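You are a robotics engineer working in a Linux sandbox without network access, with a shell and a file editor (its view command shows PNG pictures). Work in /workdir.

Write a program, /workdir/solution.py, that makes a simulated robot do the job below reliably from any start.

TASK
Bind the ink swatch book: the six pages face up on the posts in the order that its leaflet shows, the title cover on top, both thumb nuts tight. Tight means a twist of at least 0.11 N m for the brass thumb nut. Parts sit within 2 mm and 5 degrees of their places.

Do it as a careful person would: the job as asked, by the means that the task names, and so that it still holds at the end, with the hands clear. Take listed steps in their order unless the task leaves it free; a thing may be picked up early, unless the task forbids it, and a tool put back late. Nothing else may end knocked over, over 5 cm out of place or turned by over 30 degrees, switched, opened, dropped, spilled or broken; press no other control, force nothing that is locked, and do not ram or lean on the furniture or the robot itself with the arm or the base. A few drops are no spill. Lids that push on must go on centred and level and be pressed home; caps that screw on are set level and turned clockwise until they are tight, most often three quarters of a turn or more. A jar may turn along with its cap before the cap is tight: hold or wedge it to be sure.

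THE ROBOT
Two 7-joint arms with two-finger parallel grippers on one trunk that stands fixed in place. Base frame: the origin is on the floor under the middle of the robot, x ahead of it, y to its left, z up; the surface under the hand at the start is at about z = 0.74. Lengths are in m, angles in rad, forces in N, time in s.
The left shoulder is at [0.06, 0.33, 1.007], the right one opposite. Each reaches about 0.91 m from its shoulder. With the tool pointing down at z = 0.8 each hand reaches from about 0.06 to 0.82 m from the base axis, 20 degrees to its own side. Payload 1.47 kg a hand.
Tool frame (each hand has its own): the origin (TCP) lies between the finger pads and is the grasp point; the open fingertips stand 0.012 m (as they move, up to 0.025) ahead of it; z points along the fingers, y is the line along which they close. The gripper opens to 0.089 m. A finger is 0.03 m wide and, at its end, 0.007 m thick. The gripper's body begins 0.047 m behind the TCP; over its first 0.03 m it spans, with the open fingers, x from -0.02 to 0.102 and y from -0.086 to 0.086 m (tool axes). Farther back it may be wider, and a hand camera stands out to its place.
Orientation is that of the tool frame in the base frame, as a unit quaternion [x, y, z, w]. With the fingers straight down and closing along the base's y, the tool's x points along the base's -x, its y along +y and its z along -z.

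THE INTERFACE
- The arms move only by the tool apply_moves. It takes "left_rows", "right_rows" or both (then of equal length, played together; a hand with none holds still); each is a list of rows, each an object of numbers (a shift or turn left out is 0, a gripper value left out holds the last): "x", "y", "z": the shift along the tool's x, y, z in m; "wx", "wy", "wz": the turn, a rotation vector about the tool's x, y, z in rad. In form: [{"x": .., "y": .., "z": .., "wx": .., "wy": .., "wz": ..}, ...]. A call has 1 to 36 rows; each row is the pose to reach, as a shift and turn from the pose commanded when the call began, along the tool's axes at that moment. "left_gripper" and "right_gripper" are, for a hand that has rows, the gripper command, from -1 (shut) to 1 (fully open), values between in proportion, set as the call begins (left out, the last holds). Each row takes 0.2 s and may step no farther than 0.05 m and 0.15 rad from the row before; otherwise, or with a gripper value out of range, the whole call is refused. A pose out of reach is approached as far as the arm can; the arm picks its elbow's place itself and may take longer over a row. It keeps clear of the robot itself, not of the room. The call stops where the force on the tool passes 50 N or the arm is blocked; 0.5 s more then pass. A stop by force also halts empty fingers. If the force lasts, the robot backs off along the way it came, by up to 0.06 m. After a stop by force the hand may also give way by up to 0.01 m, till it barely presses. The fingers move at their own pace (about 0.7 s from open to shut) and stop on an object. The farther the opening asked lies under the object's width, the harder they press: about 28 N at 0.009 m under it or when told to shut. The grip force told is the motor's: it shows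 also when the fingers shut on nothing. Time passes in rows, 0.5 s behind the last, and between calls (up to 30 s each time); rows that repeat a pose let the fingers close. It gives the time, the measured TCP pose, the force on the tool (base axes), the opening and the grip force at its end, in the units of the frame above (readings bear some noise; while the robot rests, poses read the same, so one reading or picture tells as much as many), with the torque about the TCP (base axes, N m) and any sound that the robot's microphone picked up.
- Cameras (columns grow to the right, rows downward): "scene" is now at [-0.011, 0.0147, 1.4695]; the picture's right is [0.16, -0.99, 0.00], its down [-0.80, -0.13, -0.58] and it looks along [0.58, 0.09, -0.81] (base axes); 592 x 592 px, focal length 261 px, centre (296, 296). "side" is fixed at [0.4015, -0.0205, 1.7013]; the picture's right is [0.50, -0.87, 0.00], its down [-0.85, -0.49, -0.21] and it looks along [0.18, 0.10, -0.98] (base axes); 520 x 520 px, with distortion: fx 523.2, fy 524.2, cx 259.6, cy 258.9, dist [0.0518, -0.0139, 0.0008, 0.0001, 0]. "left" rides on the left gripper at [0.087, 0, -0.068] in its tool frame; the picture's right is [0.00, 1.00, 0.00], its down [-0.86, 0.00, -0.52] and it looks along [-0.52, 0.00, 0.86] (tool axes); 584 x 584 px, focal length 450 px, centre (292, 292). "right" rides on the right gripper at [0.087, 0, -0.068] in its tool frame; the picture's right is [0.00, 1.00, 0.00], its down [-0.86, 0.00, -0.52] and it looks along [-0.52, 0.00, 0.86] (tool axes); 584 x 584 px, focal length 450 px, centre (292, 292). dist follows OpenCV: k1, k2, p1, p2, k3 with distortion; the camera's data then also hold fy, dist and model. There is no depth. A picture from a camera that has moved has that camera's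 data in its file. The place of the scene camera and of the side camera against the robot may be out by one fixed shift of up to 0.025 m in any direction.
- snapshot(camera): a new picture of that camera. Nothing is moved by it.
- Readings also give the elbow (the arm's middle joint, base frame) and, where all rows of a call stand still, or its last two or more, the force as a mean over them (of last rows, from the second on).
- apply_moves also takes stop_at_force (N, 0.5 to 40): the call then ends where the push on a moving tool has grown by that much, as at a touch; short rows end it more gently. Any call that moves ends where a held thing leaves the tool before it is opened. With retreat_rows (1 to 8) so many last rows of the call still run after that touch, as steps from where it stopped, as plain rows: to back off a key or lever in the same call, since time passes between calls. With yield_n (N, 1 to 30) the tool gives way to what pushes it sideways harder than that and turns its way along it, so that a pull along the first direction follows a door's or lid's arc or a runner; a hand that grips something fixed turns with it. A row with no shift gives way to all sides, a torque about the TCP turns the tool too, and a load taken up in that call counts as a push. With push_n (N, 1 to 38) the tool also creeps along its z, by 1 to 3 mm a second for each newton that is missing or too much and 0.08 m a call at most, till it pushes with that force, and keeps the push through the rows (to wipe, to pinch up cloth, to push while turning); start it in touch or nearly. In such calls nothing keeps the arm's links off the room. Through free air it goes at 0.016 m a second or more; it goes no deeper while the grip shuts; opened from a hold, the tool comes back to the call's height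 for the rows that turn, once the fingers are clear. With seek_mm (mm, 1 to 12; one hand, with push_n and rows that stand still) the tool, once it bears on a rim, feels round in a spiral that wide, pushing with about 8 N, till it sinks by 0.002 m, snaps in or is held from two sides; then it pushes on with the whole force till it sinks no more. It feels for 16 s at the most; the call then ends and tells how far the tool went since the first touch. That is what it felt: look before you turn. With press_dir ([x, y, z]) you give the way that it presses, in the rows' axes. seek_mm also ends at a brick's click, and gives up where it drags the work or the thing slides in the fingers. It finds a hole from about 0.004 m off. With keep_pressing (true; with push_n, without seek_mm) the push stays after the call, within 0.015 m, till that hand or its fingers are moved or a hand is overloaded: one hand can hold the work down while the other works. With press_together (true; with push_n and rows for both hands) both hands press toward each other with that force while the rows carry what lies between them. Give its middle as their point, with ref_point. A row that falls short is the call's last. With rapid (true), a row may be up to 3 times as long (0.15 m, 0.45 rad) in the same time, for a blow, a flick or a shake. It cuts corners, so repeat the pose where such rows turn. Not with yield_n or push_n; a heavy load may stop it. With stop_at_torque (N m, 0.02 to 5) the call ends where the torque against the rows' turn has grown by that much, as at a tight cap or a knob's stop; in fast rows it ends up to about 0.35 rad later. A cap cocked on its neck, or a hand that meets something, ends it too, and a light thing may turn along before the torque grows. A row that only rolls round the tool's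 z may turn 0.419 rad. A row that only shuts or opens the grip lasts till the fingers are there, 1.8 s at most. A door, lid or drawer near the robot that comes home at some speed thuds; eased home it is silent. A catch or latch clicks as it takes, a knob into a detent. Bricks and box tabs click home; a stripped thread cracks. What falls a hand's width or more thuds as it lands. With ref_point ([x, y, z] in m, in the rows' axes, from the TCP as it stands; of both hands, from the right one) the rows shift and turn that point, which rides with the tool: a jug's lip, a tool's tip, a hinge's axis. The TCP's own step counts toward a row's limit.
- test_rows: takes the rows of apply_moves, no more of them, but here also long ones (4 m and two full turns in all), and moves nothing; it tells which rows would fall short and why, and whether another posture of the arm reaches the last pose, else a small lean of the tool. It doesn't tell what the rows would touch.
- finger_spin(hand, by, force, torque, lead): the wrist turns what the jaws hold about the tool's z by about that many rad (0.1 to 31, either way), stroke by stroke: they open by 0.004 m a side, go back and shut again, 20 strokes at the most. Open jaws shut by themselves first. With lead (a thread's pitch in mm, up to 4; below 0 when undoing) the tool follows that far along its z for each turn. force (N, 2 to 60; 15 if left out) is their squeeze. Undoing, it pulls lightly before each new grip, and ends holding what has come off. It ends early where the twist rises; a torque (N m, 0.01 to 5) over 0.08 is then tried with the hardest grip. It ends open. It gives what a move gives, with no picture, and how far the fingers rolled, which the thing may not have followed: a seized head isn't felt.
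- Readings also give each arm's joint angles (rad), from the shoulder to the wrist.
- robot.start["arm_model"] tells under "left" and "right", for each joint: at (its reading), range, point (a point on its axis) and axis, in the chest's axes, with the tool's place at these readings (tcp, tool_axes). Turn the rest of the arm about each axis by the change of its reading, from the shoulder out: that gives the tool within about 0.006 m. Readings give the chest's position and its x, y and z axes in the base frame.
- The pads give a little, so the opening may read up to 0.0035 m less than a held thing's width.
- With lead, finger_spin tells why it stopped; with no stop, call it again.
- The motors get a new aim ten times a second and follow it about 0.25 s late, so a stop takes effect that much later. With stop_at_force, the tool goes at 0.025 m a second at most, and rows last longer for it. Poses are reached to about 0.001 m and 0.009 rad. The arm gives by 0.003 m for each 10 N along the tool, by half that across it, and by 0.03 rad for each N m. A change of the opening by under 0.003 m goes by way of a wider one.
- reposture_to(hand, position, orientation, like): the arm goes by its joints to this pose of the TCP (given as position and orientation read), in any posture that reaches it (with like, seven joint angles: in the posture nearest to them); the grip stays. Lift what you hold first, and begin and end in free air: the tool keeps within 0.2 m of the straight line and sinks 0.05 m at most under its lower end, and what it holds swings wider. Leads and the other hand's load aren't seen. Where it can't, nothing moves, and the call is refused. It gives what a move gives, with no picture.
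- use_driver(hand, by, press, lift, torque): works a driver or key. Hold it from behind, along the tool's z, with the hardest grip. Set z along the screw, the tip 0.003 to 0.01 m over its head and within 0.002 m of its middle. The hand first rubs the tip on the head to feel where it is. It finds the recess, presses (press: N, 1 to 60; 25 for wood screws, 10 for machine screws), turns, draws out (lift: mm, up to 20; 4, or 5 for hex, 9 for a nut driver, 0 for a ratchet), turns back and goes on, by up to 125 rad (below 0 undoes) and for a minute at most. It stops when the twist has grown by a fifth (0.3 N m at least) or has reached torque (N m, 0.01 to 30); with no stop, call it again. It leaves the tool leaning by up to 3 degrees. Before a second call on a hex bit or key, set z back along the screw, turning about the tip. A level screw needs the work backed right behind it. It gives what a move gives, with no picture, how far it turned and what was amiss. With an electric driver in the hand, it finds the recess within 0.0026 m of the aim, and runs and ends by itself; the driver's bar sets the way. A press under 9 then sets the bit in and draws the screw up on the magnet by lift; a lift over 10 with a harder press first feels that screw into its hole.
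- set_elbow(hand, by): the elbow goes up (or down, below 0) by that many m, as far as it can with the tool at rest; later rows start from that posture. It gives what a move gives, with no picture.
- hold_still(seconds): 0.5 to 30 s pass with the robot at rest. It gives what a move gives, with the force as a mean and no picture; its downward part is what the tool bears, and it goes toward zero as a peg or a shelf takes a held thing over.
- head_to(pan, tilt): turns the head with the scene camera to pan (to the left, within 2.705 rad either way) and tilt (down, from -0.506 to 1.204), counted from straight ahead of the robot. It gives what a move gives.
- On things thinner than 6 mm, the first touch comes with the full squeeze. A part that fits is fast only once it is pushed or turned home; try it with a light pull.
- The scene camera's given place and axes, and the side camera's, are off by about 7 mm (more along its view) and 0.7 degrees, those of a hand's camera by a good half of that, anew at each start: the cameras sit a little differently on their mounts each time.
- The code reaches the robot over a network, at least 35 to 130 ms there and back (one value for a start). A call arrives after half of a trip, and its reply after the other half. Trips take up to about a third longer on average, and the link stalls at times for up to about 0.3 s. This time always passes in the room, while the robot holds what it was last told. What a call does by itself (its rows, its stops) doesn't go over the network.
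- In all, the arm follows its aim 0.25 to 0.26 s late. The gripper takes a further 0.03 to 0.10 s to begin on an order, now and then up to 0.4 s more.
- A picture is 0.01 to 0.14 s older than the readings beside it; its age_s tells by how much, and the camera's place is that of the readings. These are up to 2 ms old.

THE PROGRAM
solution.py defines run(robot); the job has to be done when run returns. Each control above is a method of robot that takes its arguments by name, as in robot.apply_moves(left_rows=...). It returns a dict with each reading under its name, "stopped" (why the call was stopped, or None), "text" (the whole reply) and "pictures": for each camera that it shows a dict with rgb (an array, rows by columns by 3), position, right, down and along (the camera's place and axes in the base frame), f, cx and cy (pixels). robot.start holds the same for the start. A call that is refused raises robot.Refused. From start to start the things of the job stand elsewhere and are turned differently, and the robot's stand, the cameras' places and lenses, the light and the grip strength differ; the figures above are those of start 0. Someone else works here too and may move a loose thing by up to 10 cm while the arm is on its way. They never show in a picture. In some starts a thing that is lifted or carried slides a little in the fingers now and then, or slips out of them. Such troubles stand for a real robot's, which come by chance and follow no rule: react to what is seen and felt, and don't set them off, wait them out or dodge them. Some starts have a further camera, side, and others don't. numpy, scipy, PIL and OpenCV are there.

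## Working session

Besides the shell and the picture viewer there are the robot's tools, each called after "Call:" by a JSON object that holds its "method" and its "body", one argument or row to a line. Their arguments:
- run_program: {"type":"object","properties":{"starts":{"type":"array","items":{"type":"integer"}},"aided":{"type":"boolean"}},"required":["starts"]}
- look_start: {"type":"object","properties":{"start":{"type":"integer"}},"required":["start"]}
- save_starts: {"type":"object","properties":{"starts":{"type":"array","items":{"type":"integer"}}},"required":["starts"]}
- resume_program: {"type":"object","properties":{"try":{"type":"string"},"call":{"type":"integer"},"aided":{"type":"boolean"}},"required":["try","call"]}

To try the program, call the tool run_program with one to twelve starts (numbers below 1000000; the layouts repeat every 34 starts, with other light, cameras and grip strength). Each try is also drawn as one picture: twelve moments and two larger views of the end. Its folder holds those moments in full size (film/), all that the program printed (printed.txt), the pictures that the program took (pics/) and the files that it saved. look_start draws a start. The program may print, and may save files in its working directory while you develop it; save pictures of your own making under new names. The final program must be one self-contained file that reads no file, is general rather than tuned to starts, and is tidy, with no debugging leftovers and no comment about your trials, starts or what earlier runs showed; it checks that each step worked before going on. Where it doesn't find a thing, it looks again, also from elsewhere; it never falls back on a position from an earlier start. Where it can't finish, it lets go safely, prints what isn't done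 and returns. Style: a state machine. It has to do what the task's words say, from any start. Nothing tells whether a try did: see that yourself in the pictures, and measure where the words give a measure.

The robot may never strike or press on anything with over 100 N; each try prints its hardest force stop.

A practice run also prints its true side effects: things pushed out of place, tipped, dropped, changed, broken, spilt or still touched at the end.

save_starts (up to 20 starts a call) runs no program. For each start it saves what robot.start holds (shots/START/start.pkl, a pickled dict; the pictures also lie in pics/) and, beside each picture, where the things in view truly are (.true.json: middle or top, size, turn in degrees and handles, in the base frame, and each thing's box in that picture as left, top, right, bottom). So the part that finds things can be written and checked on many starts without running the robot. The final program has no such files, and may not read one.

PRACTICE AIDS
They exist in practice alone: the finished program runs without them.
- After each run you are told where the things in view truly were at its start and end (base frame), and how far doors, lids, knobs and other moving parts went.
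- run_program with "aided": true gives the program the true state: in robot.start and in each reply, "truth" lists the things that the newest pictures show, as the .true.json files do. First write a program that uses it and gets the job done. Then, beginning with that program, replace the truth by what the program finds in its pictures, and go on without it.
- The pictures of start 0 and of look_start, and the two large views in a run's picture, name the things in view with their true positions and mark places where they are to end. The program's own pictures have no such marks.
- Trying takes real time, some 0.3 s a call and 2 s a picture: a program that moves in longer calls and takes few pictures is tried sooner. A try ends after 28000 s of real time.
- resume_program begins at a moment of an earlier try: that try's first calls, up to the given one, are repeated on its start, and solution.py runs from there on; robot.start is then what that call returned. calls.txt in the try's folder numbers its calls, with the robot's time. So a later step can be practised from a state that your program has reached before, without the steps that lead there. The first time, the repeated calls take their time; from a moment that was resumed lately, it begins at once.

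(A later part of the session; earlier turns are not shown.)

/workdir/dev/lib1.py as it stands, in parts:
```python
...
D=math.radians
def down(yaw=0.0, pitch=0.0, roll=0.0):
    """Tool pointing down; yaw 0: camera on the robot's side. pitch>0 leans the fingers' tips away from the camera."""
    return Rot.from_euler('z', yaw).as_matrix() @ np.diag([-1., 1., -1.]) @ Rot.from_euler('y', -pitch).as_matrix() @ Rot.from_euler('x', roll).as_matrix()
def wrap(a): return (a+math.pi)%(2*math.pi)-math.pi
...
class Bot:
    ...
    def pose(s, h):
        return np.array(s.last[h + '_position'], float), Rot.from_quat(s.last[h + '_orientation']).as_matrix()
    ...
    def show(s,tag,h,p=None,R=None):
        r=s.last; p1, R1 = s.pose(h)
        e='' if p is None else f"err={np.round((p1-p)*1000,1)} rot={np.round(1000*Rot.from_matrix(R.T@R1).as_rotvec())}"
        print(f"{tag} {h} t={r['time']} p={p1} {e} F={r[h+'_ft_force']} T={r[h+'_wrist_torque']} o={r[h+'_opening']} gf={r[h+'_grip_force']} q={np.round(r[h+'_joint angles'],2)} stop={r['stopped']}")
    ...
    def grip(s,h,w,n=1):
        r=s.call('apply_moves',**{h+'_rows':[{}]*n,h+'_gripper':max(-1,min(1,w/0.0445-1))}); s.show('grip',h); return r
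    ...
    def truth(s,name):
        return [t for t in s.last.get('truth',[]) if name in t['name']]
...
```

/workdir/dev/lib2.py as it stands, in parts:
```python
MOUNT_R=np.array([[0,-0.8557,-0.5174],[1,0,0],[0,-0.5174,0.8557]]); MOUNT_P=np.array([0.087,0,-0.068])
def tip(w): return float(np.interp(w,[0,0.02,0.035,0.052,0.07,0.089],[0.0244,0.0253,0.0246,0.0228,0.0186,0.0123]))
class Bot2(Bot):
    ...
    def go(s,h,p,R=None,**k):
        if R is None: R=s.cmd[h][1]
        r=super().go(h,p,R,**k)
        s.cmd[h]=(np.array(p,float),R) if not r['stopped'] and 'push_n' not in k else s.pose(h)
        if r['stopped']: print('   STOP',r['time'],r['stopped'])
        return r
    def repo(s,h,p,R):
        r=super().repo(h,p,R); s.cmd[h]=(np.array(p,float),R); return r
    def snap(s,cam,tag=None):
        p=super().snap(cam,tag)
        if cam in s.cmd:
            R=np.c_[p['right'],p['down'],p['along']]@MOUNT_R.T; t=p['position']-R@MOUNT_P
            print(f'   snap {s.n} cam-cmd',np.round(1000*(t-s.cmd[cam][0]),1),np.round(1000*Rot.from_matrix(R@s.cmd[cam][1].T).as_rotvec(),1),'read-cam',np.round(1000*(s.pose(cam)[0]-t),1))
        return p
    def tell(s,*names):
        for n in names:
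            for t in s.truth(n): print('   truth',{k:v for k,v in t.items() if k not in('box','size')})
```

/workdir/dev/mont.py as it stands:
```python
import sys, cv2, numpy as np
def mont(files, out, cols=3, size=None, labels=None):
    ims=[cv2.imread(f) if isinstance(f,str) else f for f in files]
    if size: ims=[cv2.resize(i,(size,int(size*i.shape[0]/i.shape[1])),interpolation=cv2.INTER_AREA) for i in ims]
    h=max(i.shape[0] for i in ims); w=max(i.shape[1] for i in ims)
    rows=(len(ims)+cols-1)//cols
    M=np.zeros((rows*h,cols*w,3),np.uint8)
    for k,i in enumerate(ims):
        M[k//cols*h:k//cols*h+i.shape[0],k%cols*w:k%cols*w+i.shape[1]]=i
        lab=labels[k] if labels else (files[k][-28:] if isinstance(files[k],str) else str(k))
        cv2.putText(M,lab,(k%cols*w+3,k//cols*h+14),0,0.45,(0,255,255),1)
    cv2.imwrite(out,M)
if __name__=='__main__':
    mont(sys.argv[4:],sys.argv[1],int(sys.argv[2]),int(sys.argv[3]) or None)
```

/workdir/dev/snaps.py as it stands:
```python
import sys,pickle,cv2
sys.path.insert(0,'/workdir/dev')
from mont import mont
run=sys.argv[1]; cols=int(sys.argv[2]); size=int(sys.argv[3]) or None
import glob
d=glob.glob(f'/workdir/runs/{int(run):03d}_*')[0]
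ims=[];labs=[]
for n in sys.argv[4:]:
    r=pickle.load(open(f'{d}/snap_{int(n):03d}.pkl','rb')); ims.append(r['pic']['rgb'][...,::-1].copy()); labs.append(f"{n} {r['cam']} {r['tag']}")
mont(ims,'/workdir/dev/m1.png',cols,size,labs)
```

```bash
cd /workdir; R=runs/006_start1; sed 's/ q=.*stop/ stop/; s/ T=[^o]*/ /' $R/printed.txt | cut -c1-150 | sed -n 5,50p | grep -v snap; python3 dev/snaps.py 6 4 440 2 4 5 6 8 9 13 19
```

```text
   truth {'name': 'black swatch page', 'centre': [0.59, -0.18, 0.761], 'yaw': 3.0, 'tilt': 0, 'foot_top_z': [0.76, 0.762]}
grip right t=13.9 p=[ 0.5908 -0.1811  0.7781]  F=[-0.3, 0.7, 0.4] o=0.052 gf=27.9 stop=None
go right t=19.3 p=[0.6002 0.02   0.806 ] err=[0.2 0.  1.2] rot=[-1.  1.  3.] F=[0.3, 0.0, 0.2] o=0.052 gf=28.3 stop=None
   truth {'name': 'black swatch page', 'centre': [0.6, 0.021, 0.789], 'yaw': -90.0, 'tilt': 2, 'foot_top_z': [0.787, 0.791]}
go right t=22.1 p=[0.6003 0.0194 0.7791] err=[ 0.3 -0.6  0.3] rot=[-1.  1.  3.] F=[0.4, -0.1, -0.7] o=0.052 gf=28.1 stop=None
grip right t=23.2 p=[0.6002 0.0194 0.7792]  F=[-0.9, 0.3, 0.3] o=0.0675 gf=0.1 stop=None
   truth {'name': 'black swatch page', 'centre': [0.6, 0.02, 0.756], 'yaw': -90.0, 'tilt': 0, 'foot_top_z': [0.755, 0.757]}
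   truth {'name': 'purple swatch page', 'centre': [0.59, 0.135, 0.761], 'yaw': -2.0, 'tilt': 0, 'foot_top_z': [0.76, 0.762]}
grip left t=34.9 p=[0.5904 0.1346 0.7791]  F=[0.0, -0.3, 0.2] o=0.0521 gf=27.4 stop=None
go left t=40.0 p=[0.6005 0.0198 0.804 ] err=[ 0.5 -0.2 -0.8] rot=[ 1. -1. -3.] F=[-0.4, -0.5, -0.2] o=0.0521 gf=27.7 stop=None
   truth {'name': 'purple swatch page', 'centre': [0.601, 0.02, 0.783], 'yaw': -90.0, 'tilt': 0, 'foot_top_z': [0.782, 0.785]}
go left t=42.6 p=[0.6004 0.0199 0.7807] err=[ 0.4 -0.1 -0.5] rot=[ 1. -1. -3.] F=[0.2, -0.3, 0.1] o=0.0521 gf=27.6 stop=None
grip left t=43.7 p=[0.6004 0.0199 0.7808]  F=[0.7, -0.7, 0.3] o=0.0678 gf=0.0 stop=None
   truth {'name': 'purple swatch page', 'centre': [0.601, 0.02, 0.759], 'yaw': -90.0, 'tilt': 0, 'foot_top_z': [0.757, 0.76]}
   truth {'name': 'blue swatch page', 'centre': [0.59, -0.265, 0.761], 'yaw': 178.0, 'tilt': 0, 'foot_top_z': [0.76, 0.762]}
grip right t=54.4 p=[ 0.5893 -0.2649  0.7787]  F=[0.3, -0.8, -0.2] o=0.0519 gf=27.5 stop=None
   STOP 57.8 stopped in row 9 (right hand): the held thing left the tool; the commanded pose is now the measured one
   truth {'name': 'blue swatch page', 'centre': [0.591, -0.1, 0.764], 'yaw': -135.0, 'tilt': 0, 'foot_top_z': [0.762, 0.765]}
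grip right t=63.3 p=[ 0.5925 -0.0983  0.7884]  F=[-0.7, 1.8, 8.1] o=0.0406 gf=2.0 stop=None
go right t=67.5 p=[0.5999 0.0194 0.8041] err=[-0.1 -0.6 -0.7] rot=[-6. -3.  6.] F=[-0.1, -0.6, 0.7] o=0.0398 gf=0.1 stop=None
   truth {'name': 'blue swatch page', 'centre': [0.593, -0.104, 0.764], 'yaw': -136.0, 'tilt': 0, 'foot_top_z': [0.762, 0.765]}
go right t=70.0 p=[0.6003 0.0196 0.7839] err=[ 0.3 -0.4  0.3] rot=[-3. -3.  6.] F=[1.0, 0.2, 1.3] o=0.0398 gf=1.0 stop=None
grip right t=71.3 p=[0.6005 0.0196 0.7827]  F=[0.0, 0.2, -0.9] o=0.0675 gf=0.1 stop=None
   truth {'name': 'blue swatch page', 'centre': [0.593, -0.104, 0.764], 'yaw': -136.0, 'tilt': 0, 'foot_top_z': [0.762, 0.765]}
   truth {'name': 'teal swatch page', 'centre': [0.59, 0.305, 0.761], 'yaw': 1.0, 'tilt': 0, 'foot_top_z': [0.76, 0.762]}
grip left t=82.2 p=[0.59   0.3029 0.7784]  F=[0.0, -0.3, 0.9] o=0.0522 gf=27.8 stop=None
go left t=87.7 p=[0.5986 0.0186 0.8027] err=[-1.4 -1.4 -2.1] rot=[ 7. -1. -0.] F=[-0.4, -0.2, -0.2] o=0.0522 gf=28.1 stop=None
   truth {'name': 'teal swatch page', 'centre': [0.599, 0.019, 0.786], 'yaw': -90.0, 'tilt': 0, 'foot_top_z': [0.784, 0.787]}
go left t=89.3 p=[0.5984 0.0187 0.7991] err=[-1.6 -1.3 13.1] rot=[ 7. -1. -0.] F=[0.0, -0.6, -0.6] o=0.0522 gf=28.0 stopped in row 4 (left hand): the 
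   STOP 89.3 stopped in row 4 (left hand): the force on the tool changed by as much as was asked; the commanded pose now lies on the row's line, as fa
grip left t=90.3 p=[0.5986 0.0177 0.7989]  F=[0.0, -0.2, 0.5] o=0.0674 gf=0.1 stop=None
   truth {'name': 'teal swatch page', 'centre': [0.6, 0.02, 0.761], 'yaw': -90.0, 'tilt': 0, 'foot_top_z': [0.76, 0.762]}
```

View /workdir/dev/m1.png

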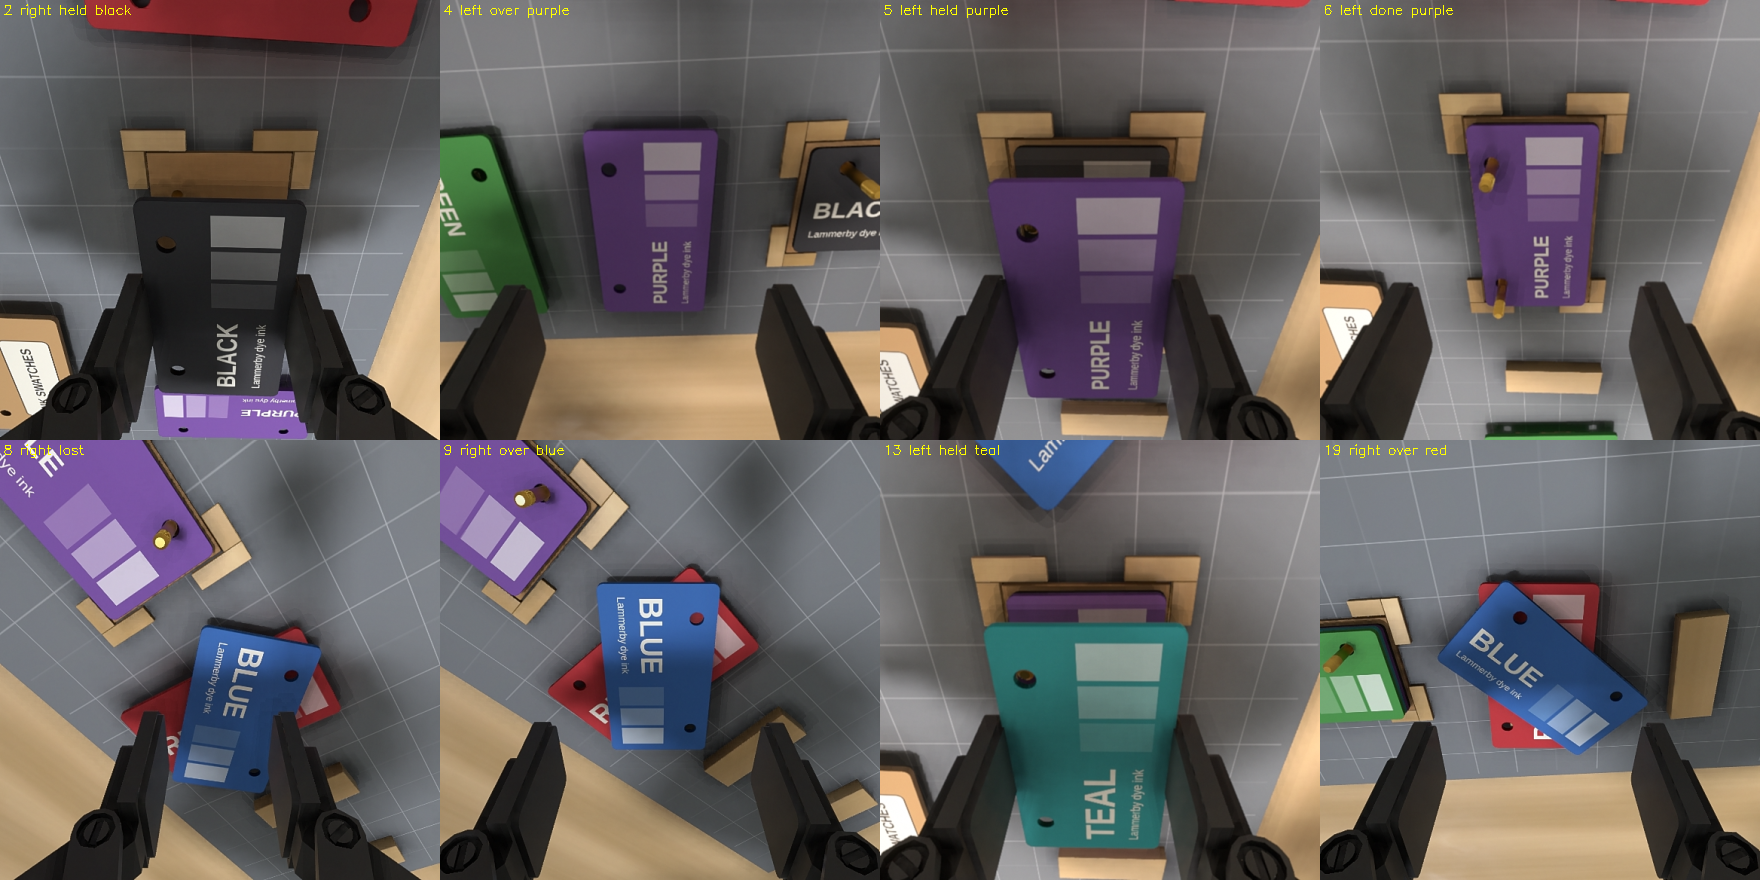

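```bash
cd /workdir; grep -n -B2 -A3 " 57.8 " runs/006_start1/calls.txt
cat > dev/ex5.py <<'E'
def extra(r): print('   >>',' | '.join(l for l in r['text'].split('\n') if not l.startswith(('left_','right_','time','chest','head'))))
def stack(b,park,names,top,things):
    C=np.array(things['post']['centre'][:2]); prev=None
    for name in names:
      for attempt in range(3):
        t=things[name]; h='left' if t['centre'][1]>C[1] else 'right'
        if prev and prev!=h: b.go(prev,*park[prev],quiet=True)
        prev=h
        for k in range(2):
            yaw=t['yaw']; w=t['size'][1]; th=0.0024 if name!='title' else 0.003
            hy=min((yaw,yaw+180),key=lambda a:abs(wrap(D(a-(180 if name!='title' else 100))))); R=down(D(hy)); xy=np.array(t['centre'][:2])
            b.go(h,[*xy,0.82],R,grip=(w+0.008)/0.0445-1,hold=1,quiet=True); b.snap(h,'over '+name); b.tell(name)
            t2=b.truth(name)[0]
            if t2['centre']==t['centre']: break
            t=t2; print('MOVED')
        b.go(h,[*xy,0.795],R,quiet=True)
        z=0.7535+tip(w)
        r=b.go(h,[*xy,z],R,step=0.001,hold=1,stop_at_force=2.5)
        if r['stopped']:
            z=b.pose(h)[0][2]+tip(w)-tip(w+0.008)
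            b.go(h,[*xy,z],R,hold=1)
        b.grip(h,w-0.012); b.snap(h,'grasped '+name); b.tell(name)
        if b.go(h,[*xy,0.818],R,step=0.02,quiet=True)['stopped']: 
            b.snap(h,'lost'); things[name]=b.truth(name)[0]; continue
        R2=down(D(hy-90-yaw))
        if b.go(h,[*C,0.818],R2,quiet=True)['stopped']:
            b.snap(h,'lost'); things[name]=b.truth(name)[0]; continue
        b.go(h,[*C,z+0.782+0.005-t['centre'][2]],R2,hold=2); b.snap(h,'held '+name); b.tell(name)
        t2=b.truth(name)[0]; C2=b.pose(h)[0][:2]+C-t2['centre'][:2]
        b.go(h,[*C2,top+0.001+tip(w)],R2,step=0.003,stop_at_force=4,hold=1)
        b.grip(h,w+0.012)
        b.go(h,[*C,0.83],R2,step=0.02,hold=1,quiet=True); b.snap(h,'done '+name); b.tell(name)
        top+=th
        break
    b.go(h,*park[h],quiet=True)
def run(robot):
    b = Bot2(robot)
    park={'left':([0.42,0.40,0.93],down(D(180))),'right':([0.42,-0.30,0.93],down(D(180)))}
    b.snap('side')
    things={t['name'].split()[0]:t for t in b.r.snapshot(camera='side')['truth']}
    b.truth=lambda n: [t for t in b.tr if n in t['name']]
    call=b.call
    def c2(name,**k):
        r=call(name,**k)
        if r.get('truth'): b.tr=r['truth']
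        return r
    b.call=c2
    stack(b,park,'blue teal green red title'.split(),0.7598,things)
E
cat dev/lib1.py dev/lib2.py dev/ex5.py > solution.py
```

```text
32-32 54.4 s apply_moves
33-33 55.4 s apply_moves
34:34 57.8 s apply_moves
35-35 57.9 s snapshot
36-36 59.2 s apply_moves
37-37 59.3 s snapshot
```

Call:
{"method": "resume_program", "body": {
  "try": "runs/006_start1",
  "call": 35,
  "aided": true
}}

```text
start 1: the program ran to its end; ended at 184 s after 80 calls; force stops 0; side effects: none; picture: runs/007_start1/film.png
truly, at the start (base frame, m): black swatch page middle [0.59, -0.18, 0.761], turned 3.0 degrees; purple swatch page middle [0.59, 0.135, 0.761], turned -2.0 degrees; blue swatch page middle [0.59, -0.265, 0.761], turned 178.0 degrees; teal swatch page middle [0.59, 0.305, 0.761], turned 1.0 degrees; green swatch page middle [0.59, 0.22, 0.761], turned -178.0 degrees; red swatch page middle [0.59, -0.095, 0.761], turned -3.0 degrees; title cover middle [0.71, 0.1, 0.761], turned -93.0 degrees; brass thumb nut middle [0.729, 0.254, 0.757], turned -156.0 degrees; brass thumb nut middle [0.668, -0.267, 0.757], turned 31.0 degrees; post cover middle [0.6, 0.02, 0.767], turned -90.0 degrees; grey project board middle [0.635, 0.02, 0.75], turned -90.0 degrees
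truly, at the end (base frame, m): black swatch page middle [0.6, 0.02, 0.756], turned -90.0 degrees; purple swatch page middle [0.6, 0.021, 0.759], turned -90.0 degrees; blue swatch page middle [0.602, -0.105, 0.764], turned -134.0 degrees; teal swatch page middle [0.599, 0.021, 0.761], turned -90.0 degrees; green swatch page middle [0.6, 0.021, 0.764], turned -91.0 degrees; red swatch page middle [0.59, -0.084, 0.761], turned -4.0 degrees; title cover middle [0.603, 0.021, 0.778], turned -90.0 degrees; brass thumb nut middle [0.729, 0.254, 0.757], turned -156.0 degrees; brass thumb nut middle [0.668, -0.267, 0.757], turned 31.0 degrees; address label middle [0.575, 0.71, 0.815], turned -90.0 degrees; label feeder middle [0.616, 0.71, 0.777], turned -90.0 degrees; post cover middle [0.6, 0.021, 0.767], turned -90.0 degrees; grey project board middle [0.635, 0.02, 0.75], turned -90.0 degrees
] rot=[-3.  0. -0.] F=[-0.9, 1.2, 0.4] T=[0.0, -0.01, 0.02] o=0.0396 gf=0.1 q=[ 0.77  1.18 -0.2   0.72  0.2   1.26  2.2 ] stop=None
grip right t=155.5 p=[0.61   0.1267 0.7914]  F=[0.4, 0.3, 0.0] T=[-0.01, 0.02, 0.01] o=0.0635 gf=0.0 q=[ 0.77  1.18 -0.2   0.72  0.2   1.26  2.2 ] stop=None
   snap 18 cam-cmd [ 0.1 -0.6 -1.4] [-1.2  3.5 -1.2] read-cam [0.1 0.5 1.2]
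   truth {'name': 'red swatch page', 'centre': [0.59, -0.084, 0.761], 'yaw': -4.0, 'tilt': 0, 'foot_top_z': [0.76, 0.762]}
   snap 19 cam-cmd [ 1.4  2.9 -1.9] [ 3.  -2.4  4.9] read-cam [-0.8 -0.3  0. ]
   truth {'name': 'title cover', 'centre': [0.71, 0.1, 0.761], 'yaw': -93.0, 'tilt': 0, 'foot_top_z': [0.76, 0.763]}
go left t=171.4 p=[0.7113 0.1034 0.7733] err=[ 1.3  3.4 -2.1] rot=[ 1. -4. -7.] F=[0.0, -0.4, 0.3] T=[0.0, -0.02, -0.01] o=0.0635 gf=0.0 q=[ 0.25  1.02  0.16  1.06 -0.16  1.07 -1.21] stop=None
grip left t=172.4 p=[0.7112 0.1031 0.7742]  F=[-0.4, 0.0, 2.8] T=[0.0, 0.06, 0.0] o=0.0559 gf=28.2 q=[ 0.25  1.02  0.16  1.06 -0.15  1.07 -1.21] stop=None
   snap 20 cam-cmd [ 2.   3.5 -0.8] [ 2.3 -1.8  5.7] read-cam [-0.8 -0.4 -0.3]
   truth {'name': 'title cover', 'centre': [0.711, 0.1, 0.762], 'yaw': -93.0, 'tilt': 1, 'foot_top_z': [0.76, 0.763]}
go left t=176.8 p=[0.6022 0.0227 0.7989] err=[ 2.2  1.7 -2.5] rot=[-4. -4. -1.] F=[-1.7, 0.9, -0.4] T=[0.01, 0.01, 0.02] o=0.0559 gf=28.1 q=[ 0.37  0.72  0.19  1.52 -0.16  0.92 -0.96] stop=None
   snap 21 cam-cmd [ 2.8  2.  -2. ] [3.  3.1 0.7] read-cam [-0.6 -0.3 -0.5]
   truth {'name': 'title cover', 'centre': [0.602, 0.02, 0.786], 'yaw': -90.0, 'tilt': 0, 'foot_top_z': [0.785, 0.788]}
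go left t=178.4 p=[0.6026 0.0237 0.7956] err=[ 2.4 -0.   3.3] rot=[-3. -6. -1.] F=[0.1, 0.2, 0.3] T=[0.02, -0.04, -0.01] o=0.0559 gf=27.7 q=[ 0.37  0.72  0.19  1.52 -0.16  0.92 -0.96] stop=stopped in row 4 (left hand): the force on the tool changed by as much as was asked; the commanded pose now lies on the row's line, as far along as the tool got
   STOP 178.4 stopped in row 4 (left hand): the force on the tool changed by as much as was asked; the commanded pose now lies on the row's line, as far along as the tool got
grip left t=179.4 p=[0.6014 0.0239 0.7958]  F=[0.4, -0.3, 0.0] T=[0.0, -0.01, 0.01] o=0.0675 gf=0.0 q=[ 0.37  0.72  0.19  1.53 -0.16  0.91 -0.96] stop=None
   snap 22 cam-cmd [-0.8  0.8  0.1] [-4.4 -3.   1.5] read-cam [-0.6 -0.1 -0.2]
   truth {'name': 'title cover', 'centre': [0.603, 0.021, 0.778], 'yaw': -90.0, 'tilt': 24, 'foot_top_z': [0.765, 0.79]}
```

```bash
cd /workdir; R=$(ls -d runs/* | tail -1); echo $R; sed 's/ q=.*stop/ stop/; s/ T=[^o]*/ /; s/ rot=[^F]*/ /' $R/printed.txt | grep -v "snap" | cut -c1-135 ; tail -1 $R/calls.txt
```

```text
runs/007_start1
   truth {'name': 'blue swatch page', 'centre': [0.599, -0.114, 0.764], 'yaw': -132.0, 'tilt': 0, 'foot_top_z': [0.762, 0.765]}
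go right t=63.4 p=[ 0.5993 -0.1142  0.7835] err=[ 0.3 -0.2  7.2] F=[-0.6, 0.7, 1.0] o=0.0596 gf=0.4 stopped in row 15 (right hand): the
   STOP 63.4 stopped in row 15 (right hand): the force on the tool changed by as much as was asked; the commanded pose now lies on the 
go right t=64.4 p=[ 0.5993 -0.1143  0.7855] err=[ 0.3 -0.3  0.1] F=[-0.4, -0.1, 0.8] o=0.0596 gf=0.0 stop=None
grip right t=65.7 p=[ 0.6002 -0.1132  0.7886]  F=[-0.7, 0.0, 4.4] o=0.0401 gf=0.8 stop=None
   truth {'name': 'blue swatch page', 'centre': [0.604, -0.116, 0.763], 'yaw': -133.0, 'tilt': 2, 'foot_top_z': [0.761, 0.766]}
go right t=69.9 p=[0.6014 0.0214 0.8074] err=[ 1.4  0.4 -1. ] F=[-0.4, 0.1, -0.8] o=0.0397 gf=0.0 stop=None
   truth {'name': 'blue swatch page', 'centre': [0.603, -0.117, 0.763], 'yaw': -133.0, 'tilt': 2, 'foot_top_z': [0.76, 0.767]}
go right t=77.9 p=[0.6007 0.1268 0.7891] err=[  2.3 -32.6   5.5] F=[-0.3, 0.1, -0.1] o=0.0397 gf=0.1 stop=None
grip right t=79.2 p=[0.6006 0.1267 0.789 ]  F=[-1.3, 0.6, 0.4] o=0.0636 gf=0.0 stop=None
   truth {'name': 'blue swatch page', 'centre': [0.603, -0.117, 0.763], 'yaw': -133.0, 'tilt': 2, 'foot_top_z': [0.76, 0.767]}
   truth {'name': 'teal swatch page', 'centre': [0.59, 0.305, 0.761], 'yaw': 1.0, 'tilt': 0, 'foot_top_z': [0.76, 0.762]}
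go left t=93.2 p=[0.59   0.305  0.7758] err=[ 0.   0.  -0.5] F=[0.4, -0.5, -0.7] o=0.06 gf=0.2 stop=None
grip left t=94.2 p=[0.5901 0.305  0.7761]  F=[-0.6, 0.2, 0.0] o=0.0518 gf=27.9 stop=None
   truth {'name': 'teal swatch page', 'centre': [0.59, 0.305, 0.761], 'yaw': 1.0, 'tilt': 0, 'foot_top_z': [0.76, 0.763]}
go left t=99.9 p=[0.6013 0.0218 0.8009] err=[ 1.3  0.8 -1.4] F=[0.4, 0.9, 0.5] o=0.0518 gf=27.9 stop=None
   truth {'name': 'teal swatch page', 'centre': [0.601, 0.022, 0.786], 'yaw': -90.0, 'tilt': 0, 'foot_top_z': [0.785, 0.787]}
go left t=102.0 p=[0.6001 0.0214 0.7864] err=[-0.2  0.6  0.4] F=[-0.4, -1.7, 0.0] o=0.0518 gf=28.3 stop=None
grip left t=103.2 p=[0.6003 0.0218 0.7862]  F=[-0.6, 0.1, 0.4] o=0.0636 gf=0.1 stop=None
   truth {'name': 'teal swatch page', 'centre': [0.599, 0.021, 0.761], 'yaw': -89.0, 'tilt': 0, 'foot_top_z': [0.76, 0.762]}
   truth {'name': 'green swatch page', 'centre': [0.59, 0.22, 0.761], 'yaw': -178.0, 'tilt': 0, 'foot_top_z': [0.76, 0.762]}
go left t=113.8 p=[0.5898 0.22   0.7759] err=[-0.2  0.  -0.4] F=[-0.4, 0.5, 1.0] o=0.0595 gf=0.0 stop=None
grip left t=114.9 p=[0.5898 0.22   0.7761]  F=[0.3, -0.6, 0.6] o=0.0518 gf=27.6 stop=None
   truth {'name': 'green swatch page', 'centre': [0.59, 0.22, 0.761], 'yaw': -178.0, 'tilt': 1, 'foot_top_z': [0.76, 0.763]}
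go left t=120.3 p=[0.5995 0.022  0.802 ] err=[-0.5  1.  -0.3] F=[-0.7, -0.4, -0.3] o=0.0518 gf=27.6 stop=None
   truth {'name': 'green swatch page', 'centre': [0.599, 0.022, 0.787], 'yaw': -90.0, 'tilt': 1, 'foot_top_z': [0.786, 0.789]}
go left t=122.3 p=[0.5998 0.0219 0.7878] err=[-0.7  0.9 -0.6] F=[-0.4, -0.5, 0.1] o=0.0518 gf=28.1 stop=None
grip left t=123.3 p=[0.5998 0.0219 0.7878]  F=[-0.1, -0.4, 0.3] o=0.0635 gf=0.0 stop=None
   truth {'name': 'green swatch page', 'centre': [0.6, 0.021, 0.764], 'yaw': -91.0, 'tilt': 0, 'foot_top_z': [0.762, 0.765]}
   truth {'name': 'red swatch page', 'centre': [0.592, -0.096, 0.762], 'yaw': -3.0, 'tilt': 2, 'foot_top_z': [0.759, 0.764]}
MOVED
   truth {'name': 'red swatch page', 'centre': [0.592, -0.096, 0.762], 'yaw': -3.0, 'tilt': 2, 'foot_top_z': [0.759, 0.764]}
go right t=138.6 p=[ 0.5931 -0.129   0.7858] err=[  1.1 -33.    9.5] F=[0.2, 0.0, 0.3] o=0.0594 gf=0.1 stopped in row 19 (right hand): 
   STOP 138.6 stopped in row 19 (right hand): the force on the tool changed by as much as was asked; the commanded pose now lies on the
go right t=139.8 p=[ 0.5922 -0.0958  0.7864] err=[ 0.2  0.2 -1.3] F=[0.0, -0.1, 0.0] o=0.0594 gf=0.1 stop=None
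grip right t=140.8 p=[ 0.593  -0.0957  0.7889]  F=[0.3, -0.2, 3.3] o=0.0396 gf=0.1 stop=None
   truth {'name': 'red swatch page', 'centre': [0.591, -0.084, 0.761], 'yaw': -4.0, 'tilt': 0, 'foot_top_z': [0.76, 0.762]}
go right t=146.3 p=[0.6002 0.0212 0.8127] err=[0.2 0.2 0. ] F=[0.4, -0.5, -0.3] o=0.0396 gf=0.2 stop=None
   truth {'name': 'red swatch page', 'centre': [0.59, -0.084, 0.761], 'yaw': -4.0, 'tilt': 0, 'foot_top_z': [0.76, 0.762]}
go right t=154.4 p=[0.6099 0.1266 0.7914] err=[-0.3  0.4  0.6] F=[-0.9, 1.2, 0.4] o=0.0396 gf=0.1 stop=None
grip right t=155.5 p=[0.61   0.1267 0.7914]  F=[0.4, 0.3, 0.0] o=0.0635 gf=0.0 stop=None
   truth {'name': 'red swatch page', 'centre': [0.59, -0.084, 0.761], 'yaw': -4.0, 'tilt': 0, 'foot_top_z': [0.76, 0.762]}
   truth {'name': 'title cover', 'centre': [0.71, 0.1, 0.761], 'yaw': -93.0, 'tilt': 0, 'foot_top_z': [0.76, 0.763]}
go left t=171.4 p=[0.7113 0.1034 0.7733] err=[ 1.3  3.4 -2.1] F=[0.0, -0.4, 0.3] o=0.0635 gf=0.0 stop=None
grip left t=172.4 p=[0.7112 0.1031 0.7742]  F=[-0.4, 0.0, 2.8] o=0.0559 gf=28.2 stop=None
   truth {'name': 'title cover', 'centre': [0.711, 0.1, 0.762], 'yaw': -93.0, 'tilt': 1, 'foot_top_z': [0.76, 0.763]}
go left t=176.8 p=[0.6022 0.0227 0.7989] err=[ 2.2  1.7 -2.5] F=[-1.7, 0.9, -0.4] o=0.0559 gf=28.1 stop=None
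   truth {'name': 'title cover', 'centre': [0.602, 0.02, 0.786], 'yaw': -90.0, 'tilt': 0, 'foot_top_z': [0.785, 0.788]}
go left t=178.4 p=[0.6026 0.0237 0.7956] err=[ 2.4 -0.   3.3] F=[0.1, 0.2, 0.3] o=0.0559 gf=27.7 stopped in row 4 (left hand): the forc
   STOP 178.4 stopped in row 4 (left hand): the force on the tool changed by as much as was asked; the commanded pose now lies on the r
grip left t=179.4 p=[0.6014 0.0239 0.7958]  F=[0.4, -0.3, 0.0] o=0.0675 gf=0.0 stop=None
   truth {'name': 'title cover', 'centre': [0.603, 0.021, 0.778], 'yaw': -90.0, 'tilt': 24, 'foot_top_z': [0.765, 0.79]}
115 183.8 s apply_moves
```

```bash
cd /workdir; cat > dev/ex6.py <<'E'
def extra(r): print('   >>',' | '.join(l for l in r['text'].split('\n') if not l.startswith(('left_','right_','time','chest','head'))))
def campose(p):
    R=np.c_[p['right'],p['down'],p['along']]@MOUNT_R.T; return p['position']-R@MOUNT_P,R
def run(robot):
    b = Bot(robot); h='right'
    def tell(n):
        for t in b.r.snapshot(camera=h)['truth']:
            if n in t['name']: print('   truth',{k:v for k,v in t.items() if k not in('box','size')})
    b.repo('left',[0.42,0.40,0.93],down(D(180)))
    R=down(D(180))
    b.repo(h,[0.59,-0.045,0.85],R)
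    t0,R0=campose(b.snap(h)); r0=b.pose(h)[0]
    for d,n,hold in (([0,0,0],1,0),([0.0005,0,0],1,0),([0.001,0,0],1,1),([0,0.001,0],1,0),([0,-0.002,0],1,0),([0,0,0.005],1,0),([0,0,0.01],5,0),([0,0,0.01],1,0),([0,0,0],1,0),([0,0,0.01],10,0),([0,0,-0.01],1,3)):
        rows=[dict(zip('xyz',np.array(d)*k/n)) for k in range(1,n+1)]; rows+=rows[-1:]*hold
        b.call('apply_moves',right_rows=rows); t,R1=campose(b.snap(h)); r=b.pose(h)[0]
        print('cmd',d,n,hold,'cam',np.round(1000*R0.T@(t-t0),2),'read',np.round(1000*R0.T@(r-r0),2),'rot',np.round(1000*Rot.from_matrix(R0.T@R1).as_rotvec(),1)); t0,R0,r0=t,R1,r
    R=down(D(177)); w=0.052
    b.go(h,[0.59,-0.045,0.80],R,grip=0.066/0.0445-1,hold=1,quiet=True)
    b.go(h,[0.59,-0.045,0.7535+tip(w)],R,step=0.01,hold=1); b.grip(h,0.04)
    b.go(h,[0.59,-0.045,0.80],R,quiet=True); R=down(D(180))
    b.go(h,[0.44,-0.045,0.80],R,quiet=True)
    b.go(h,[0.44,-0.045,0.7415+tip(w)],R,step=0.01,hold=1); b.grip(h,0.06); tell('red')
    for up,pre in ((0.0015,0.060),(0.0005,0.060),(-0.0005,0.060),(0.0025,0.060)):
        b.go(h,[0.44,-0.045,0.77],R,grip=pre/0.0445-1,hold=1,quiet=True)
        b.go(h,[0.44,-0.045,0.755],R,step=0.001,stop_at_force=2.5)
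        p=b.pose(h)[0]
        b.go(h,p+[0,0,up],R); b.grip(h,0.04)
        b.go(h,p+[0,0,0.008],R,step=0.004); tell('red')
        b.go(h,p+[0,0,0.002],R,quiet=True); b.grip(h,0.06)
    b.go(h,[0.44,-0.045,0.82],R,grip=0.034/0.0445-1,quiet=True)
    R=down(D(90)); N=np.array([0.515,0.103])
    b.go(h,[*N,0.83],R,hold=1); b.snap(h); 
    b.go(h,[*N,0.754+tip(0.02)],R,step=0.01,hold=1); b.grip(h,0.011); b.snap(h)
    b.go(h,[*N,0.83],R,step=0.01,quiet=True); P=np.array([0.617,0.102])
    b.go(h,[*P,0.83],R,hold=1); b.go(h,[*P,0.814],R,hold=1); b.snap(h); tell('nut')
    r=b.go(h,[*P,0.80],R,step=0.001,stop_at_force=3); b.snap(h); tell('nut')
    for k in range(3):
        r=b.call('finger_spin',hand=h,by=12.0,force=15,torque=0.15,lead=0.8); b.show('spin',h); extra(r); print(b.dt, r.keys()); b.snap(h); tell('nut')
    b.go(h,[*P,0.85],R,grip=0)
    b.snap(h); tell('nut')
E
cat dev/lib1.py dev/lib2.py dev/ex6.py > solution.py
```

```text
(no output)
```

Call:
{"method": "run_program", "body": {
  "starts": [34],
  "aided": true
}}

```text
start 34: the program ran to its end; ended at 225 s after 91 calls; force stops 0; side effects: none; picture: runs/008_start34/film.png
truly, at the start (base frame, m): black swatch page middle [0.59, -0.13, 0.761], turned 3.0 degrees; purple swatch page middle [0.59, 0.185, 0.761], turned -2.0 degrees; blue swatch page middle [0.59, -0.215, 0.761], turned 178.0 degrees; teal swatch page middle [0.59, 0.355, 0.761], turned 1.0 degrees; green swatch page middle [0.59, 0.27, 0.761], turned -178.0 degrees; red swatch page middle [0.59, -0.045, 0.761], turned -3.0 degrees; title cover middle [0.71, 0.15, 0.761], turned -93.0 degrees; brass thumb nut middle [0.515, 0.103, 0.757], turned 52.0 degrees; brass thumb nut middle [0.716, -0.152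, 0.757], turned 66.0 degrees; post cover middle [0.6, 0.07, 0.767], turned -90.0 degrees; grey project board middle [0.635, 0.07, 0.75], turned -90.0 degrees
truly, at the end (base frame, m): black swatch page middle [0.59, -0.13, 0.761], turned 3.0 degrees; purple swatch page middle [0.59, 0.185, 0.761], turned -2.0 degrees; blue swatch page middle [0.59, -0.215, 0.761], turned 178.0 degrees; teal swatch page middle [0.59, 0.355, 0.761], turned 1.0 degrees; green swatch page middle [0.59, 0.27, 0.761], turned -178.0 degrees; red swatch page middle [0.439, -0.044, 0.741], turned 0.0 degrees; title cover middle [0.71, 0.15, 0.761], turned -93.0 degrees; brass thumb nut middle [0.617, 0.102, 0.778], turned 155.0 degrees; brass thumb nut middle [0.716, -0.152, 0.757], turned 66.0 degrees; post cover middle [0.6, 0.07, 0.767], turned -91.0 degrees; grey project board middle [0.635, 0.07, 0.75], turned -90.0 degrees; swatch book leaflet middle [0.926, 0.033, 0.873], turned -90.0 degrees; address label middle [0.575, 0.76, 0.815], turned -90.0 degrees; label feeder middle [0.616, 0.76, 0.777], turned -90.0 degrees
w': 88.0, 'tilt': 0, 'foot_top_z': [0.776, 0.787]}
   truth {'name': 'brass thumb nut', 'centre': [0.716, -0.152, 0.757], 'yaw': 66.0, 'tilt': 0, 'foot_top_z': [0.752, 0.763]}
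spin right t=174.2 p=[0.6174 0.1018 0.8027]  F=[0.0, 0.2, 0.6] T=[-0.03, 0.0, 0.02] o=0.031 gf=0.0 q=[ 0.67  1.06 -0.03  0.88  0.02  1.19  1.09] stop=None
   >> fingers rolled: 12.008 | strokes: 5
57.47560143470764 dict_keys(['stopped', 'text', 'time', 'left_position', 'left_orientation', 'left_ft_force', 'left_mean force', 'left_wrist_torque', 'left_opening', 'left_grip_force', 'left_joint angles', 'left_elbow', 'right_position', 'right_orientation', 'right_ft_force', 'right_mean force', 'right_wrist_torque', 'right_opening', 'right_grip_force', 'right_joint angles', 'right_elbow', 'chest position', 'chest axes', 'head pan, tilt', 'fingers rolled', 'strokes', 'truth', 'pictures'])
   truth {'name': 'brass thumb nut', 'centre': [0.617, 0.102, 0.78], 'yaw': 122.0, 'tilt': 0, 'foot_top_z': [0.774, 0.785]}
   truth {'name': 'brass thumb nut', 'centre': [0.716, -0.152, 0.757], 'yaw': 66.0, 'tilt': 0, 'foot_top_z': [0.752, 0.763]}
spin right t=221.7 p=[0.6174 0.1022 0.8027]  F=[0.2, 0.4, 1.1] T=[0.01, 0.0, 0.01] o=0.031 gf=0.1 q=[ 0.64  1.08  0.06  0.86 -0.07  1.21  0.57] stop=None
   >> fingers rolled: 12.008 | strokes: 6
58.70408821105957 dict_keys(['stopped', 'text', 'time', 'left_position', 'left_orientation', 'left_ft_force', 'left_mean force', 'left_wrist_torque', 'left_opening', 'left_grip_force', 'left_joint angles', 'left_elbow', 'right_position', 'right_orientation', 'right_ft_force', 'right_mean force', 'right_wrist_torque', 'right_opening', 'right_grip_force', 'right_joint angles', 'right_elbow', 'chest position', 'chest axes', 'head pan, tilt', 'fingers rolled', 'strokes', 'truth', 'pictures'])
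   truth {'name': 'brass thumb nut', 'centre': [0.617, 0.102, 0.778], 'yaw': 155.0, 'tilt': 0, 'foot_top_z': [0.773, 0.784]}
   truth {'name': 'brass thumb nut', 'centre': [0.716, -0.152, 0.757], 'yaw': 66.0, 'tilt': 0, 'foot_top_z': [0.752, 0.763]}
go right t=225.2 p=[0.6166 0.1016 0.85  ] err=[-0.4 -0.4  0. ] rot=[ 3. -0. -3.] F=[-0.2, -0.2, -0.1] T=[0.02, 0.0, 0.01] o=0.0447 gf=0.1 q=[ 0.75  1.03 -0.2   0.83  0.18  1.3   2.16] stop=None
   truth {'name': 'brass thumb nut', 'centre': [0.617, 0.102, 0.778], 'yaw': 155.0, 'tilt': 0, 'foot_top_z': [0.773, 0.784]}
   truth {'name': 'brass thumb nut', 'centre': [0.716, -0.152, 0.757], 'yaw': 66.0, 'tilt': 0, 'foot_top_z': [0.752, 0.763]}
```

```bash
cd /workdir; R=$(ls -d runs/* | tail -1); echo $R; sed 's/ q=.*stop/ stop/; s/ T=[^o]*/ /; s/ rot=[^F]*/ /' $R/printed.txt | grep -v "snap" | cut -c1-150 | head -48 ; tail -1 $R/calls.txt
```

```text
runs/008_start34
repo left t=3.6 p=[0.4202 0.4001 0.9302] err=[0.2 0.1 0.2] F=[-0.5, 0.3, 0.7] o=0.0887 gf=0.1 stop=None
   wanted [-0.19 -0.3   0.    2.46 -0.    0.98 -0.19] 6.830730732821045e-08
repo right t=8.0 p=[ 0.5897 -0.0452  0.8496] err=[-0.3 -0.2 -0.4] F=[-0.4, -0.4, 0.8] o=0.0886 gf=0.0 stop=None
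   wanted [0.49 0.56 0.   1.62 0.   0.97 0.49] 9.597502347836856e-08
cmd [0, 0, 0] 1 0 cam [ 0.12  0.06 -0.28] read [ 0.6 -0.  -0.8] rot [-0.1  0.2 -0.7]
cmd [0.0005, 0, 0] 1 0 cam [-0.11  0.01  0.09] read [-0.1  0.  -0. ] rot [-0.  -0.1 -0. ]
cmd [0.001, 0, 0] 1 1 cam [ 1.19 -0.05  1.21] read [0.9 0.  0.8] rot [0.7 0.1 0.2]
cmd [0, 0.001, 0] 1 0 cam [ 0.3   0.92 -0.12] read [ 0.3  1.  -0.1] rot [-0.6 -0.1  0.1]
cmd [0, -0.002, 0] 1 0 cam [-0.48 -2.38 -0.26] read [-0.4  -2.5  -0.09] rot [ 0.2  0.4 -0.4]
cmd [0, 0, 0.005] 1 0 cam [0.23 0.15 5.32] read [0.09 0.31 5.7 ] rot [-0.4 -0.9  0. ]
cmd [0, 0, 0.01] 5 0 cam [0.02 0.07 9.62] read [0.2  0.22 9.3 ] rot [0.2 0.2 0.3]
cmd [0, 0, 0.01] 1 0 cam [ 0.61 -0.19  9.83] read [ 0.7  -0.48  9.9 ] rot [ 0.2  0.3 -0.1]
cmd [0, 0, 0] 1 0 cam [-0.2   0.11  0.09] read [-0.2  0.1  0.2] rot [-0.  -0.1 -0. ]
cmd [0, 0, 0.01] 10 0 cam [0.07 0.03 9.09] read [-0.11 -0.08  9.  ] rot [-0.4 -0.2  0.1]
cmd [0, 0, -0.01] 1 3 cam [ 0.44 -0.83 -9.18] read [ 0.4  -0.62 -9.2 ] rot [ 0.3  0.4 -0. ]
go right t=23.8 p=[ 0.5895 -0.0437  0.7765] err=[-0.5  1.3  0.2] F=[-0.2, 0.5, -0.2] o=0.0661 gf=0.1 stop=None
grip right t=24.8 p=[ 0.5895 -0.0438  0.7766]  F=[0.9, 0.0, -0.3] o=0.0521 gf=22.3 stop=None
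go right t=28.9 p=[ 0.4392 -0.0449  0.7646] err=[-0.8  0.1  0.3] F=[-0.1, -0.6, -0.4] o=0.0521 gf=22.0 stop=None
grip right t=29.9 p=[ 0.4392 -0.0448  0.7647]  F=[1.1, -0.5, -0.3] o=0.0597 gf=0.0 stop=None
   truth {'name': 'red swatch page', 'centre': [0.44, -0.045, 0.741], 'yaw': 0.0, 'tilt': 0, 'foot_top_z': [0.74, 0.742]}
go right t=33.6 p=[ 0.4409 -0.0446  0.7612] err=[0.9 0.4 6.2] F=[-0.6, 0.3, 0.7] o=0.0597 gf=0.2 stopped in row 10 (right hand): the force on the tool
go right t=34.4 p=[ 0.4406 -0.0448  0.7624] err=[-0.3 -0.2 -0.3] F=[0.4, -0.1, 0.0] o=0.0597 gf=0.3 stop=None
grip right t=35.4 p=[ 0.4405 -0.0448  0.7627]  F=[-0.5, -0.1, 0.6] o=0.052 gf=21.8 stop=None
go right t=36.4 p=[ 0.4403 -0.0442  0.7699] err=[-0.6  0.4  0.7] F=[-0.2, -0.1, 0.4] o=0.052 gf=21.4 stop=None
   truth {'name': 'red swatch page', 'centre': [0.44, -0.044, 0.749], 'yaw': 0.0, 'tilt': 1, 'foot_top_z': [0.747, 0.75]}
grip right t=38.3 p=[ 0.4418 -0.0443  0.7625]  F=[-0.1, 0.4, -0.8] o=0.0599 gf=0.0 stop=None
go right t=42.4 p=[ 0.4399 -0.0457  0.7612] err=[-0.1 -0.7  6.2] F=[0.1, 0.5, 0.2] o=0.0599 gf=0.2 stopped in row 12 (right hand): the force on the to
go right t=43.2 p=[ 0.4403 -0.0457  0.7612] err=[ 0.4  0.  -0.5] F=[0.1, -0.7, 1.1] o=0.0599 gf=0.1 stop=None
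grip right t=44.2 p=[ 0.4409 -0.0453  0.7626]  F=[1.5, -0.7, 3.1] o=0.0519 gf=22.1 stop=None
go right t=45.2 p=[ 0.4386 -0.0467  0.7678] err=[-1.3 -1.  -1.4] F=[0.3, 0.0, -0.2] o=0.0519 gf=21.9 stop=None
   truth {'name': 'red swatch page', 'centre': [0.438, -0.047, 0.746], 'yaw': 0.0, 'tilt': 0, 'foot_top_z': [0.745, 0.748]}
grip right t=47.1 p=[ 0.4406 -0.0463  0.763 ]  F=[0.3, -0.9, -0.1] o=0.06 gf=0.1 stop=None
go right t=51.0 p=[ 0.4397 -0.0441  0.761 ] err=[-0.3  0.9  6. ] F=[-0.1, 0.5, 0.7] o=0.06 gf=0.0 stopped in row 11 (right hand): the force on the too
go right t=51.8 p=[ 0.4398 -0.044   0.7609] err=[0.1 0.1 0.4] F=[-0.1, -0.1, 2.9] o=0.06 gf=0.0 stop=None
grip right t=53.0 p=[ 0.4403 -0.0438  0.7625]  F=[0.6, -1.0, 3.4] o=0.0519 gf=20.9 stop=None
go right t=54.0 p=[ 0.4396 -0.0442  0.7664] err=[-0.1 -0.1 -2.6] F=[0.5, 0.1, -0.6] o=0.0519 gf=21.1 stop=None
   truth {'name': 'red swatch page', 'centre': [0.438, -0.044, 0.745], 'yaw': 0.0, 'tilt': 0, 'foot_top_z': [0.744, 0.746]}
grip right t=55.9 p=[ 0.4391 -0.0441  0.7627]  F=[-0.5, -0.1, -0.5] o=0.06 gf=0.0 stop=None
go right t=60.1 p=[ 0.439  -0.045   0.7611] err=[-1.   0.   6.1] F=[-0.2, -0.3, 1.7] o=0.06 gf=0.1 stopped in row 13 (right hand): the force on the to
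go right t=60.9 p=[ 0.4402 -0.0449  0.7637] err=[1.2 0.1 0.1] F=[-0.9, -0.4, -0.6] o=0.06 gf=0.0 stop=None
grip right t=61.9 p=[ 0.441  -0.0441  0.7665]  F=[0.2, -0.5, 5.0] o=0.0398 gf=0.2 stop=None
go right t=62.7 p=[ 0.438  -0.0459  0.7668] err=[-1.  -0.9 -2.3] F=[-0.3, 0.4, -0.5] o=0.0398 gf=0.0 stop=None
   truth {'name': 'red swatch page', 'centre': [0.437, -0.045, 0.741], 'yaw': 0.0, 'tilt': 0, 'foot_top_z': [0.74, 0.743]}
grip right t=65.2 p=[ 0.4402 -0.0448  0.7662]  F=[-0.9, -0.2, -1.2] o=0.0601 gf=0.0 stop=None
go right t=69.4 p=[0.5162 0.1024 0.8314] err=[ 1.2 -0.6  1.4] F=[0.4, 0.5, 0.3] o=0.0337 gf=0.0 stop=None
go right t=71.5 p=[0.5168 0.1036 0.778 ] err=[ 1.8  0.6 -1.3] F=[-0.5, -0.2, 0.5] o=0.0337 gf=0.1 stop=None
grip right t=72.7 p=[0.5168 0.1036 0.7781]  F=[-0.3, 0.3, -0.1] o=0.0193 gf=16.6 stop=None
go right t=76.0 p=[0.617  0.1002 0.8308] err=[ 0.  -1.8  0.8] F=[0.0, -1.1, -0.2] o=0.0193 gf=17.3 stop=None
91 225.4 s snapshot
```

```bash
cd /workdir; R=runs/008_start34; sed 's/ q=.*stop/ stop/; s/ T=[^o]*/ /; s/ rot=[^F]*/ /' $R/printed.txt | grep -v "dict_keys\|0.716" | cut -c1-150 | sed -n 49,58p; python3 dev/snaps.py 8 3 0 13 14 15 16 17 20
```

```text
go right t=77.0 p=[0.6171 0.1023 0.8143] err=[0.1 0.3 0.3] F=[-0.9, 0.6, 0.4] o=0.0193 gf=17.0 stop=None
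   truth {'name': 'brass thumb nut', 'centre': [0.617, 0.103, 0.794], 'yaw': 54.0, 'tilt': 1, 'foot_top_z': [0.788, 0.799]}
go right t=80.4 p=[0.6164 0.1026 0.8036] err=[-0.6  0.6  3.6] F=[0.2, -1.4, 0.0] o=0.0193 gf=17.8 stopped in row 13 (right hand): the force on the too
   truth {'name': 'brass thumb nut', 'centre': [0.617, 0.103, 0.783], 'yaw': 55.0, 'tilt': 0, 'foot_top_z': [0.777, 0.789]}
spin right t=127.3 p=[0.6163 0.1014 0.8026]  F=[0.6, -0.1, 0.1] o=0.031 gf=0.0 stop=None
   >> fingers rolled: 12.008 | strokes: 5
   truth {'name': 'brass thumb nut', 'centre': [0.616, 0.102, 0.781], 'yaw': 88.0, 'tilt': 0, 'foot_top_z': [0.776, 0.787]}
spin right t=174.2 p=[0.6174 0.1018 0.8027]  F=[0.0, 0.2, 0.6] o=0.031 gf=0.0 stop=None
   >> fingers rolled: 12.008 | strokes: 5
   truth {'name': 'brass thumb nut', 'centre': [0.617, 0.102, 0.78], 'yaw': 122.0, 'tilt': 0, 'foot_top_z': [0.774, 0.785]}
```

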